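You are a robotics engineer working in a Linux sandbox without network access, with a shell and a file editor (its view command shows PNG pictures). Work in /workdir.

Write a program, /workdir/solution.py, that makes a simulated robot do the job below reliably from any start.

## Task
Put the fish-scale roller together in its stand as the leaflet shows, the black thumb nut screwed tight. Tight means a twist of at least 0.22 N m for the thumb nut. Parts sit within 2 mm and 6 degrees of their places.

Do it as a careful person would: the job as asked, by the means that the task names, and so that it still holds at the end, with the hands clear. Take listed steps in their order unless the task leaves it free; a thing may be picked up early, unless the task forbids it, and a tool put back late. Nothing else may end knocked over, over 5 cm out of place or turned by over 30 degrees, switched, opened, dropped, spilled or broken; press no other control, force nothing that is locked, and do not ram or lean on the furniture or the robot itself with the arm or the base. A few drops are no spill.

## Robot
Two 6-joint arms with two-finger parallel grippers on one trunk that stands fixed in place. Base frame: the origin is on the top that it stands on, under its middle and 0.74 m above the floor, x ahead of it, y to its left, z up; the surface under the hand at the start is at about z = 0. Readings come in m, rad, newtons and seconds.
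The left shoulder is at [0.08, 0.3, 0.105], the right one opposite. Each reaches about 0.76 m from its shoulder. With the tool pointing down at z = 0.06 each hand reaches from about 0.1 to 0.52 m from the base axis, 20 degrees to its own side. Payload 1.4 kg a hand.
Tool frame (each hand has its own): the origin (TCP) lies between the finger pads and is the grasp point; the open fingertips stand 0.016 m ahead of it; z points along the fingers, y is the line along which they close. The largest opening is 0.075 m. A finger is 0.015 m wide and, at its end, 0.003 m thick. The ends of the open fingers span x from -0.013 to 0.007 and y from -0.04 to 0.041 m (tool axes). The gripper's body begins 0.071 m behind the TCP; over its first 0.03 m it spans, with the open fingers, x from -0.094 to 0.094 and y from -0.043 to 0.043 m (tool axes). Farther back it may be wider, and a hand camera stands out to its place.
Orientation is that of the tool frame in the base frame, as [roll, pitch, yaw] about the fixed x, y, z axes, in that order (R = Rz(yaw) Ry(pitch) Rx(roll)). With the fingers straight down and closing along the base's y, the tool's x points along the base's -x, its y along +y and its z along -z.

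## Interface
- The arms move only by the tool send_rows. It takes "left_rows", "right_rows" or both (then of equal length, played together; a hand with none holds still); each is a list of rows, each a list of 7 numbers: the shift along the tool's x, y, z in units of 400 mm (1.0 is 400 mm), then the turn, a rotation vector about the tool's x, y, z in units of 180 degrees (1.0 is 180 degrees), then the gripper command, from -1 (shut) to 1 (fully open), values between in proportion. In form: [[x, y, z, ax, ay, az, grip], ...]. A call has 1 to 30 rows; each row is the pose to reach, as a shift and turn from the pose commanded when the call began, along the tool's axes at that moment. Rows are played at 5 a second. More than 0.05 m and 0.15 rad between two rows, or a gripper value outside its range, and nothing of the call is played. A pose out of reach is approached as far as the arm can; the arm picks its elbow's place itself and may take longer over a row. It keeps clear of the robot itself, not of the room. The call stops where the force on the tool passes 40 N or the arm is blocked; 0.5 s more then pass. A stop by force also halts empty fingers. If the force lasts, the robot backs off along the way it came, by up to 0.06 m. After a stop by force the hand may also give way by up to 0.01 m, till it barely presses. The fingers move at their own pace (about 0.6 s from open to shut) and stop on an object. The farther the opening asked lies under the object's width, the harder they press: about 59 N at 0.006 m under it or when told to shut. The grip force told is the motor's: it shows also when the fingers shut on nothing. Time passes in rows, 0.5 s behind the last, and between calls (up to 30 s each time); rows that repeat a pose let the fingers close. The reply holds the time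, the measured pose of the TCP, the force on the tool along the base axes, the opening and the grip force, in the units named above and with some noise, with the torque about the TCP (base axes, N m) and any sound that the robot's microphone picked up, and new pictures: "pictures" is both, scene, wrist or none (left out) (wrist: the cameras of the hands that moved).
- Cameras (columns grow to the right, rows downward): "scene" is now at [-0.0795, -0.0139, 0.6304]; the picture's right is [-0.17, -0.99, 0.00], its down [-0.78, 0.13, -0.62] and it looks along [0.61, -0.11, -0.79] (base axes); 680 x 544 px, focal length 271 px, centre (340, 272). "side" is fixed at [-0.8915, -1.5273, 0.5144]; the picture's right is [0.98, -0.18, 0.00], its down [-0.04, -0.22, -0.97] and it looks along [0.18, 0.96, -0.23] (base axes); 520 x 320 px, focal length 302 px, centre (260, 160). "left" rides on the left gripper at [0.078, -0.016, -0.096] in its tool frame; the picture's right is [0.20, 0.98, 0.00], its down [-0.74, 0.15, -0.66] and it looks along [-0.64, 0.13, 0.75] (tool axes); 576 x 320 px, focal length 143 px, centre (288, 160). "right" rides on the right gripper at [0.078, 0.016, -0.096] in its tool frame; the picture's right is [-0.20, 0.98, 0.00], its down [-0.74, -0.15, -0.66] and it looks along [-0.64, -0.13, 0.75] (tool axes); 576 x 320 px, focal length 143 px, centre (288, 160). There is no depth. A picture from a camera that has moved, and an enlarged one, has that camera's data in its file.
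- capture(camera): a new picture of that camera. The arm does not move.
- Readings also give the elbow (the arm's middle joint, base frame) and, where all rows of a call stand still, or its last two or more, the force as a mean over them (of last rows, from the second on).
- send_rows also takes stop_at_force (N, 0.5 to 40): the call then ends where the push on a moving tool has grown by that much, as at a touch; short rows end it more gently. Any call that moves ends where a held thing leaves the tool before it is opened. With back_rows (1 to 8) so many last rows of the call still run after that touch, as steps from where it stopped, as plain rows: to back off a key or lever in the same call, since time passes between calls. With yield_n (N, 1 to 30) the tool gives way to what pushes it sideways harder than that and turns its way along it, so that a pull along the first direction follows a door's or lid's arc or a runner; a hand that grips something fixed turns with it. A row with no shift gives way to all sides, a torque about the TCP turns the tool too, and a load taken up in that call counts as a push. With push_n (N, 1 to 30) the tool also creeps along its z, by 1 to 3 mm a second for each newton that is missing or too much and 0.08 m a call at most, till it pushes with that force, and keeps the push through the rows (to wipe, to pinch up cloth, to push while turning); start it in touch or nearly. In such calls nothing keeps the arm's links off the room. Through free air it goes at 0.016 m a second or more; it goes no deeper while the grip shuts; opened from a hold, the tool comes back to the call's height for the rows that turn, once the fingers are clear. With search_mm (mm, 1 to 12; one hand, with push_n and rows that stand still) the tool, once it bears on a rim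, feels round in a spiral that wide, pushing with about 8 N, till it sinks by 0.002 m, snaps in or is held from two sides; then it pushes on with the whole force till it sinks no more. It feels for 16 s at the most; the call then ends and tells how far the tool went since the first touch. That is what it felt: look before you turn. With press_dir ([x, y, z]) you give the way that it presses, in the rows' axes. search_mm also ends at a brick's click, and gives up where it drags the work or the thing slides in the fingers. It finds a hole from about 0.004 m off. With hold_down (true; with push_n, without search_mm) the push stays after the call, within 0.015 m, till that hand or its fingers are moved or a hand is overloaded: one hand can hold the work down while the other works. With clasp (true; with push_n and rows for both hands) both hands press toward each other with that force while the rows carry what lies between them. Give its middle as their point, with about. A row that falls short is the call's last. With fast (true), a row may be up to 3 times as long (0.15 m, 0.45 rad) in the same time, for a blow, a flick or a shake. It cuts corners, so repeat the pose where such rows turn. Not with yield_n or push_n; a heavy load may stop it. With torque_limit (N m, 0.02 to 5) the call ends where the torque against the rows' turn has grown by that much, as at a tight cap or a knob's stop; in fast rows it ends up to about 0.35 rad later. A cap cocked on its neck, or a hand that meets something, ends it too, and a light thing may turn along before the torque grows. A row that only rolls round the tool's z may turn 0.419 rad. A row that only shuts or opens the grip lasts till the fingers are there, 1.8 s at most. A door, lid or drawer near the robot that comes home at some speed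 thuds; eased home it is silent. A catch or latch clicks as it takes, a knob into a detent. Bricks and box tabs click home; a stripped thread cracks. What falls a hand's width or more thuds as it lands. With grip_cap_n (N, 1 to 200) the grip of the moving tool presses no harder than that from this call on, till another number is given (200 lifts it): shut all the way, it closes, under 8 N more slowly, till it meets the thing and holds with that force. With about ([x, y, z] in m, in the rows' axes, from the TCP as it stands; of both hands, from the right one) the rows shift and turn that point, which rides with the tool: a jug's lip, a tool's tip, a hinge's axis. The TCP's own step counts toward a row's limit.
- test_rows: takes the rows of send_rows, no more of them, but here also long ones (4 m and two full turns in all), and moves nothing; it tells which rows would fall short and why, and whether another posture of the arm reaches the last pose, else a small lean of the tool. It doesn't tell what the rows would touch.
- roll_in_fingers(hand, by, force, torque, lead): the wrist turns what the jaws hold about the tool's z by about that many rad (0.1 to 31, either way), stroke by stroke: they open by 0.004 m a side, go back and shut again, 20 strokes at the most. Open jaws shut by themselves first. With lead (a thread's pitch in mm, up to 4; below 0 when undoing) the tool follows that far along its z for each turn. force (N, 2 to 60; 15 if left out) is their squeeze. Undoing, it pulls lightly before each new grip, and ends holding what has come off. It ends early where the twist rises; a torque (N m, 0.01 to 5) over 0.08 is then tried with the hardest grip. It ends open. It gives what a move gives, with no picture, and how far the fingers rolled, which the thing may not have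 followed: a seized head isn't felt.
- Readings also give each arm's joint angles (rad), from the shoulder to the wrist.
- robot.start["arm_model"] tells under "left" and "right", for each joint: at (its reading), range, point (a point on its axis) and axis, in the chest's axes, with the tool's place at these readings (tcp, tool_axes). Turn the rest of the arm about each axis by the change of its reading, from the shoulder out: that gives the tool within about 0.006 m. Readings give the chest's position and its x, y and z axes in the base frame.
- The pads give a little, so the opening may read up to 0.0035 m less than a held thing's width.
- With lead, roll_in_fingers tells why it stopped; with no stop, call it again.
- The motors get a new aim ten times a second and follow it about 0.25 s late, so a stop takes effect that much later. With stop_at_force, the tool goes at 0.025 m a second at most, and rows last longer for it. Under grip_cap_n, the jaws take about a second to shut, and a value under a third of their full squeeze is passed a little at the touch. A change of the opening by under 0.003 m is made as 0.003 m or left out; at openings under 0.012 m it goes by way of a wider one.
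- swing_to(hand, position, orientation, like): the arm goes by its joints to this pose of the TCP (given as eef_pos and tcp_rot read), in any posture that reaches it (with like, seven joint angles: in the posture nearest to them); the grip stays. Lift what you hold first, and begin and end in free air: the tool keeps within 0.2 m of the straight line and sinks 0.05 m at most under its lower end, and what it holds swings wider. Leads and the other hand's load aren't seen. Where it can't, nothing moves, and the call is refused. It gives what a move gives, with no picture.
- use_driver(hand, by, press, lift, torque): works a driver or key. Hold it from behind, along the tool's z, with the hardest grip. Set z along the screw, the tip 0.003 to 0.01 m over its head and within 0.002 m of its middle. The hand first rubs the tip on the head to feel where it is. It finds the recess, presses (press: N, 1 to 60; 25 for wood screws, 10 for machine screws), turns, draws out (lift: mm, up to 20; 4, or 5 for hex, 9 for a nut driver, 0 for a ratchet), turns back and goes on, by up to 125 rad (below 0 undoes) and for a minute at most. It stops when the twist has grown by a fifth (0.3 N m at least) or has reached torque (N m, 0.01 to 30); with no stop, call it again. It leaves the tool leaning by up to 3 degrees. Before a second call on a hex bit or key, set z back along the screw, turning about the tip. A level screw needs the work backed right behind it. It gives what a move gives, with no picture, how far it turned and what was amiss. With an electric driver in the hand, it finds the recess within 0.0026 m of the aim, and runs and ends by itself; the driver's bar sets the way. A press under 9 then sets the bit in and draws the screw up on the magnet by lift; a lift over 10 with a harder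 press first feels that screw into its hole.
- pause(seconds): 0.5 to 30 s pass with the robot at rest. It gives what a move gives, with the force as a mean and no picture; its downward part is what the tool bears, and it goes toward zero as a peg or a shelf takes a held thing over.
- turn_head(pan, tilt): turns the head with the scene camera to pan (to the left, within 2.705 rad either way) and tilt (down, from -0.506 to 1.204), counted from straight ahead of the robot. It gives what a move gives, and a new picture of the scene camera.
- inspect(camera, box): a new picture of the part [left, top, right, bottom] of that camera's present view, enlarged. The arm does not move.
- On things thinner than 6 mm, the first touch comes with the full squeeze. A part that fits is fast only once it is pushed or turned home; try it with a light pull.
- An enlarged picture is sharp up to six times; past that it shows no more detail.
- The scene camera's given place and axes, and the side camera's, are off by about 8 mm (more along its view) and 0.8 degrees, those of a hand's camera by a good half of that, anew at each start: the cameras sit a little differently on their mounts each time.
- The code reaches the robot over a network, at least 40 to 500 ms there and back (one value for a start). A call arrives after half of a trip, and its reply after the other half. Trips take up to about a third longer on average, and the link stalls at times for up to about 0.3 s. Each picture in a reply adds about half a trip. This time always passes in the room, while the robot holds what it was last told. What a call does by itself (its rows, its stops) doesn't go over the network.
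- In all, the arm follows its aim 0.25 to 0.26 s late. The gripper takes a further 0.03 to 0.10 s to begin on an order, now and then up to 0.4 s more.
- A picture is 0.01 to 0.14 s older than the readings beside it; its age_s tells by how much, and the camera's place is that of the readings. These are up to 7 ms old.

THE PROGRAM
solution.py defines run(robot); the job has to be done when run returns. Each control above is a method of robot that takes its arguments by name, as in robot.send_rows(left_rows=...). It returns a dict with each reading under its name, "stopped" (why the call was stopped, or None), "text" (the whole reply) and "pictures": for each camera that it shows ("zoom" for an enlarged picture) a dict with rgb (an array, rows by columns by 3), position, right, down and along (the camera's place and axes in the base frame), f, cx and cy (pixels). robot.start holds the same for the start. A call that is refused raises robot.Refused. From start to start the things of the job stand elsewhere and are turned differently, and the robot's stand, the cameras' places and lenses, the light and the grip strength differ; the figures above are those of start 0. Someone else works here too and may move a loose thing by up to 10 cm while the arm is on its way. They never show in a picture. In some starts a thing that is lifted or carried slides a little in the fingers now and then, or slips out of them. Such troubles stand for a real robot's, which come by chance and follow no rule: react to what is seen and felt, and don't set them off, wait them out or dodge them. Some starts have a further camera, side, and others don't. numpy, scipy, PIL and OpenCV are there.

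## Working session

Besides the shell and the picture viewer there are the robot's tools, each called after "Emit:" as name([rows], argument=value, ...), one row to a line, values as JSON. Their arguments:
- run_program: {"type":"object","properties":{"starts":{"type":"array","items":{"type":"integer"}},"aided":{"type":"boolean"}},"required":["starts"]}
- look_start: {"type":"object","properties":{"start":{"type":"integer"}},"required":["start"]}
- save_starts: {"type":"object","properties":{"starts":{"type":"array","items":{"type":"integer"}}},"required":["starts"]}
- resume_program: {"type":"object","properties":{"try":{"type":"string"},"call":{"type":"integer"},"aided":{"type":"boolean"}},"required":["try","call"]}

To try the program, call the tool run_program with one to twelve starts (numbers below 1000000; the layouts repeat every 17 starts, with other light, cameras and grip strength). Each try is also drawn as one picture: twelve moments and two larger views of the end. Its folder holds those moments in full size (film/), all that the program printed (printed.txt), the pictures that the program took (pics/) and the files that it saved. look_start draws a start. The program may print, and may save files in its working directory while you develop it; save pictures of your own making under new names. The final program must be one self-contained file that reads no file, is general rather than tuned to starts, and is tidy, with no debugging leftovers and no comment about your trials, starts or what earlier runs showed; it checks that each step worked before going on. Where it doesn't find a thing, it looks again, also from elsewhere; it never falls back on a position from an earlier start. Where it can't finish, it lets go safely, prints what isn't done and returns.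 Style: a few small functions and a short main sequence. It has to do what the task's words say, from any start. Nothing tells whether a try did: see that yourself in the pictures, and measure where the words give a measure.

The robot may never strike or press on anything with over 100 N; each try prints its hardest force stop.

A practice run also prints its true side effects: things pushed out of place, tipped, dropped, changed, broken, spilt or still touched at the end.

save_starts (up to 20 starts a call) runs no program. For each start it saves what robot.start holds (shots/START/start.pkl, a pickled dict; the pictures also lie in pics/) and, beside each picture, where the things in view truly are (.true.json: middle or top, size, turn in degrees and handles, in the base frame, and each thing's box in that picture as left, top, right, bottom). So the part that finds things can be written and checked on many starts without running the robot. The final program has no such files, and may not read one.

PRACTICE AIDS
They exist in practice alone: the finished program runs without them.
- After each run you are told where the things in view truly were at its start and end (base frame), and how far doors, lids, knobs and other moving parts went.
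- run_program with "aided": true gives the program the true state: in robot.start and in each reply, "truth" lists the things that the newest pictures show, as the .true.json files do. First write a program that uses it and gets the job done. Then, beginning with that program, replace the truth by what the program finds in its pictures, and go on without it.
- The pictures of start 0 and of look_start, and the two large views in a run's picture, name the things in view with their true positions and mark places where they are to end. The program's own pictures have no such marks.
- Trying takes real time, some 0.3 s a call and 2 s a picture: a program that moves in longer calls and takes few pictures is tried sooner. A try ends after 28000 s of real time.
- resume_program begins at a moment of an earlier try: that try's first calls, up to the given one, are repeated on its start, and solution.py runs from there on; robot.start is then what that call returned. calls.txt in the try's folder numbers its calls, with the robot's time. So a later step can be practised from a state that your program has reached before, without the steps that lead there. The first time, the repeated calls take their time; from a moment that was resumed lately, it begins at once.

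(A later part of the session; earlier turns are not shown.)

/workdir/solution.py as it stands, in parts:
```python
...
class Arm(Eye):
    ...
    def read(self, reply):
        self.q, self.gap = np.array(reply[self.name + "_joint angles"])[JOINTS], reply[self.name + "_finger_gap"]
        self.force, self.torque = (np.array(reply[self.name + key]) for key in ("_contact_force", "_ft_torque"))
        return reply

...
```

View /tmp/f.png

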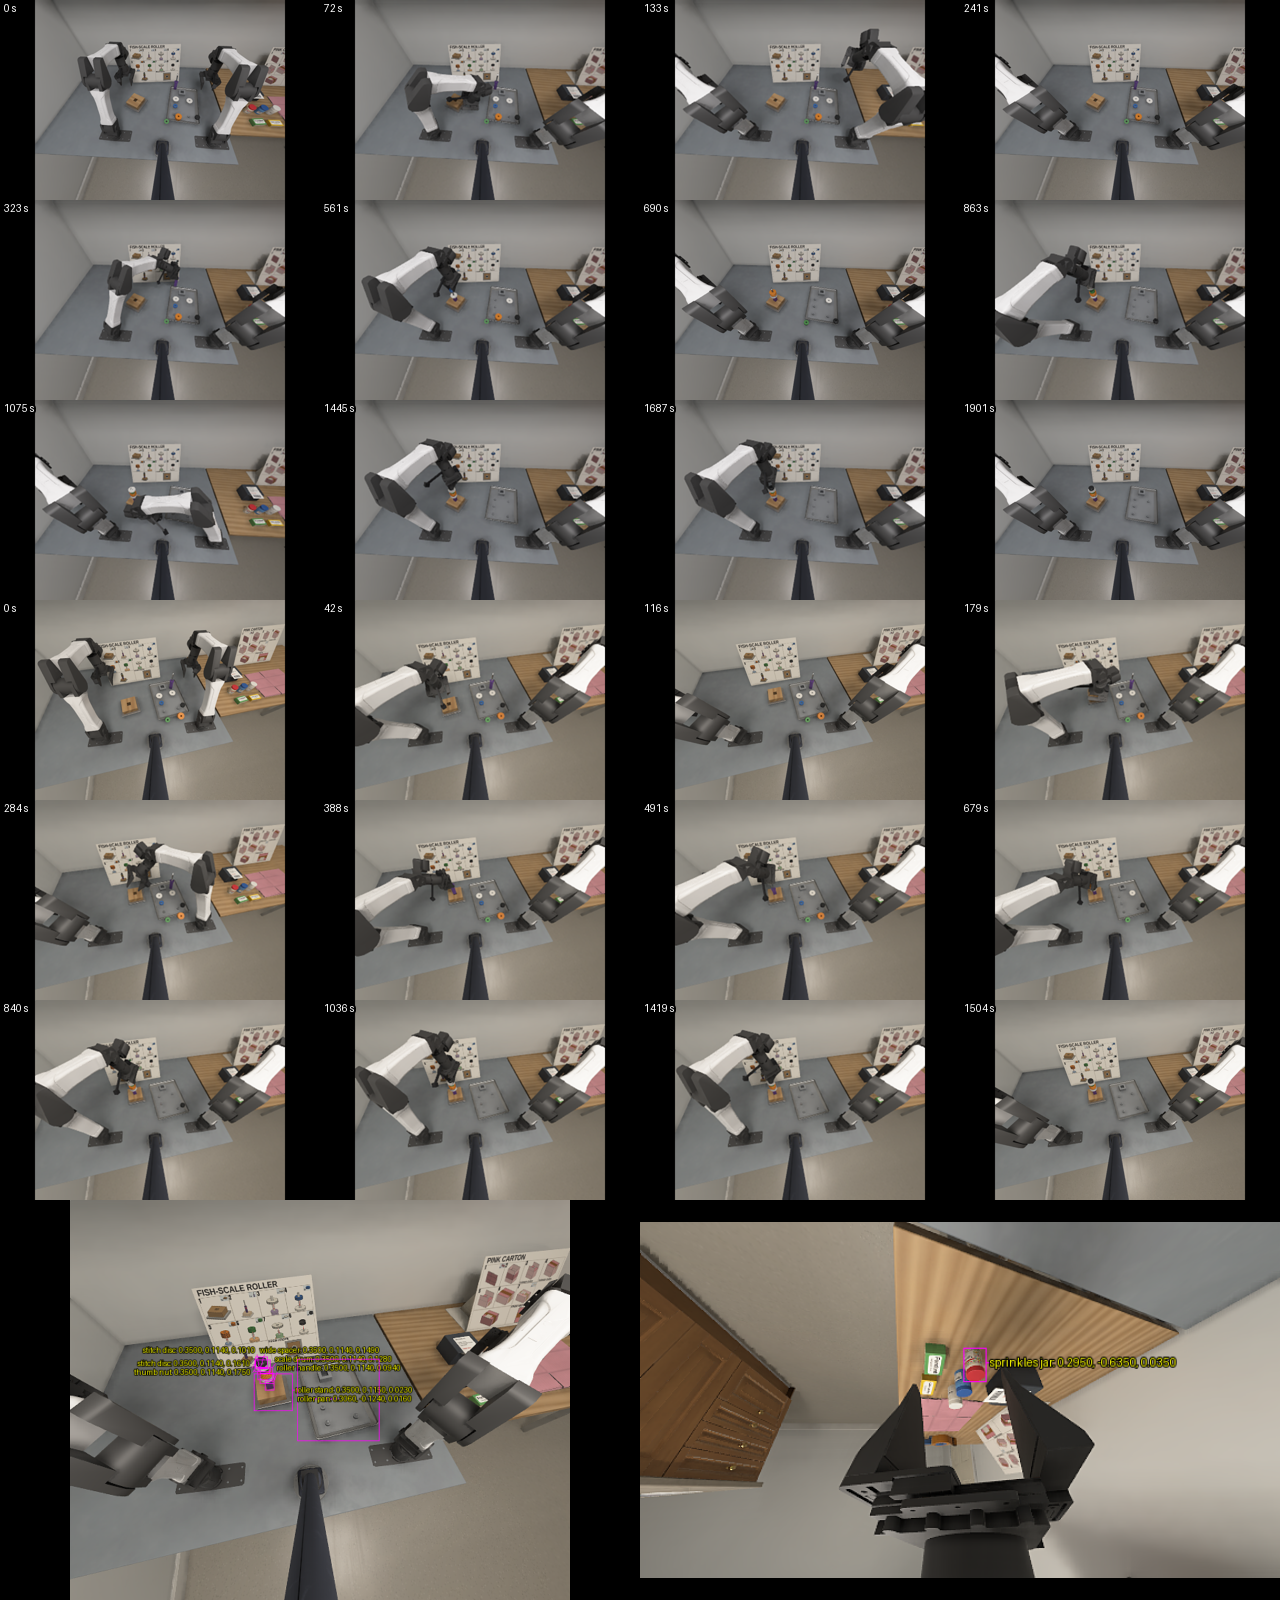

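```bash
cd /workdir && wc -l solution.py && python -c "import ast,sys; t=ast.parse(open('solution.py').read()); print('parses; run defined:', any(getattr(n,'name','')=='run' for n in t.body))" && grep -nE "open\(|np\.load|pickle|imread|imwrite|\.save\(|truth" solution.py; ls -la solution.py; ls -dt */ | head; find . -maxdepth 3 -path '*046*' | head -30
```

```text
1529 solution.py
parses; run defined: True
-rw-r--r-- 1 agent agent 72607 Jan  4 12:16 solution.py
runs/
__pycache__/
dev/
src_044/
m/
src_041/
src_pre_wrap/
src_035/
src/
pics/
./runs/046_start292
./runs/046_start292/film
./runs/046_start292/calls.txt
./runs/046_start292/solution.py
./runs/046_start292/printed.txt
./runs/046_start292/pics
./runs/046_start292/film.png
./runs/046_start297
./runs/046_start297/film
./runs/046_start297/calls.txt
./runs/046_start297/solution.py
./runs/046_start297/printed.txt
./runs/046_start297/pics
./runs/046_start297/film.png
./runs/046_start296
./runs/046_start296/film
./runs/046_start296/calls.txt
./runs/046_start296/solution.py
./runs/046_start296/printed.txt
./runs/046_start296/pics
./runs/046_start296/film.png
./runs/046_start300
./runs/046_start300/film
./runs/046_start300/calls.txt
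./runs/046_start300/solution.py
./runs/046_start300/printed.txt
./runs/046_start300/pics
./runs/046_start300/film.png
./runs/046_start305
./runs/046_start305/film
```

```bash
cd /workdir && for d in runs/046_*; do cmp -s $d/solution.py solution.py && s=same || s=DIFFERENT; echo "== $d ($s)"; tail -n 3 $d/printed.txt | cut -c1-200; done
```

```text
== runs/046_start289 (same)
The roller is together, its thumb nut tightened with about 0.32 N m.
== runs/046_start290 (same)
The roller is together, its thumb nut tightened with about 0.46 N m.
== runs/046_start291 (same)
The roller is together, its thumb nut tightened with about 0.46 N m.
== runs/046_start292 (same)
The roller is together, its thumb nut tightened with about 0.41 N m.
== runs/046_start293 (same)
The roller is together, its thumb nut tightened with about 0.44 N m.
== runs/046_start294 (same)
The roller is together, its thumb nut tightened with about 0.43 N m.
== runs/046_start295 (same)
The roller is together, its thumb nut tightened with about 0.43 N m.
== runs/046_start296 (same)
The roller is together, its thumb nut tightened with about 0.46 N m.
== runs/046_start297 (same)
The roller is together, its thumb nut tightened with about 0.43 N m.
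== runs/046_start300 (same)
The roller is together, its thumb nut tightened with about 0.42 N m.
== runs/046_start305 (same)
The roller is together, its thumb nut tightened with about 0.38 N m.
== runs/046_start313 (same)
The roller is together, its thumb nut tightened with about 0.36 N m.
```

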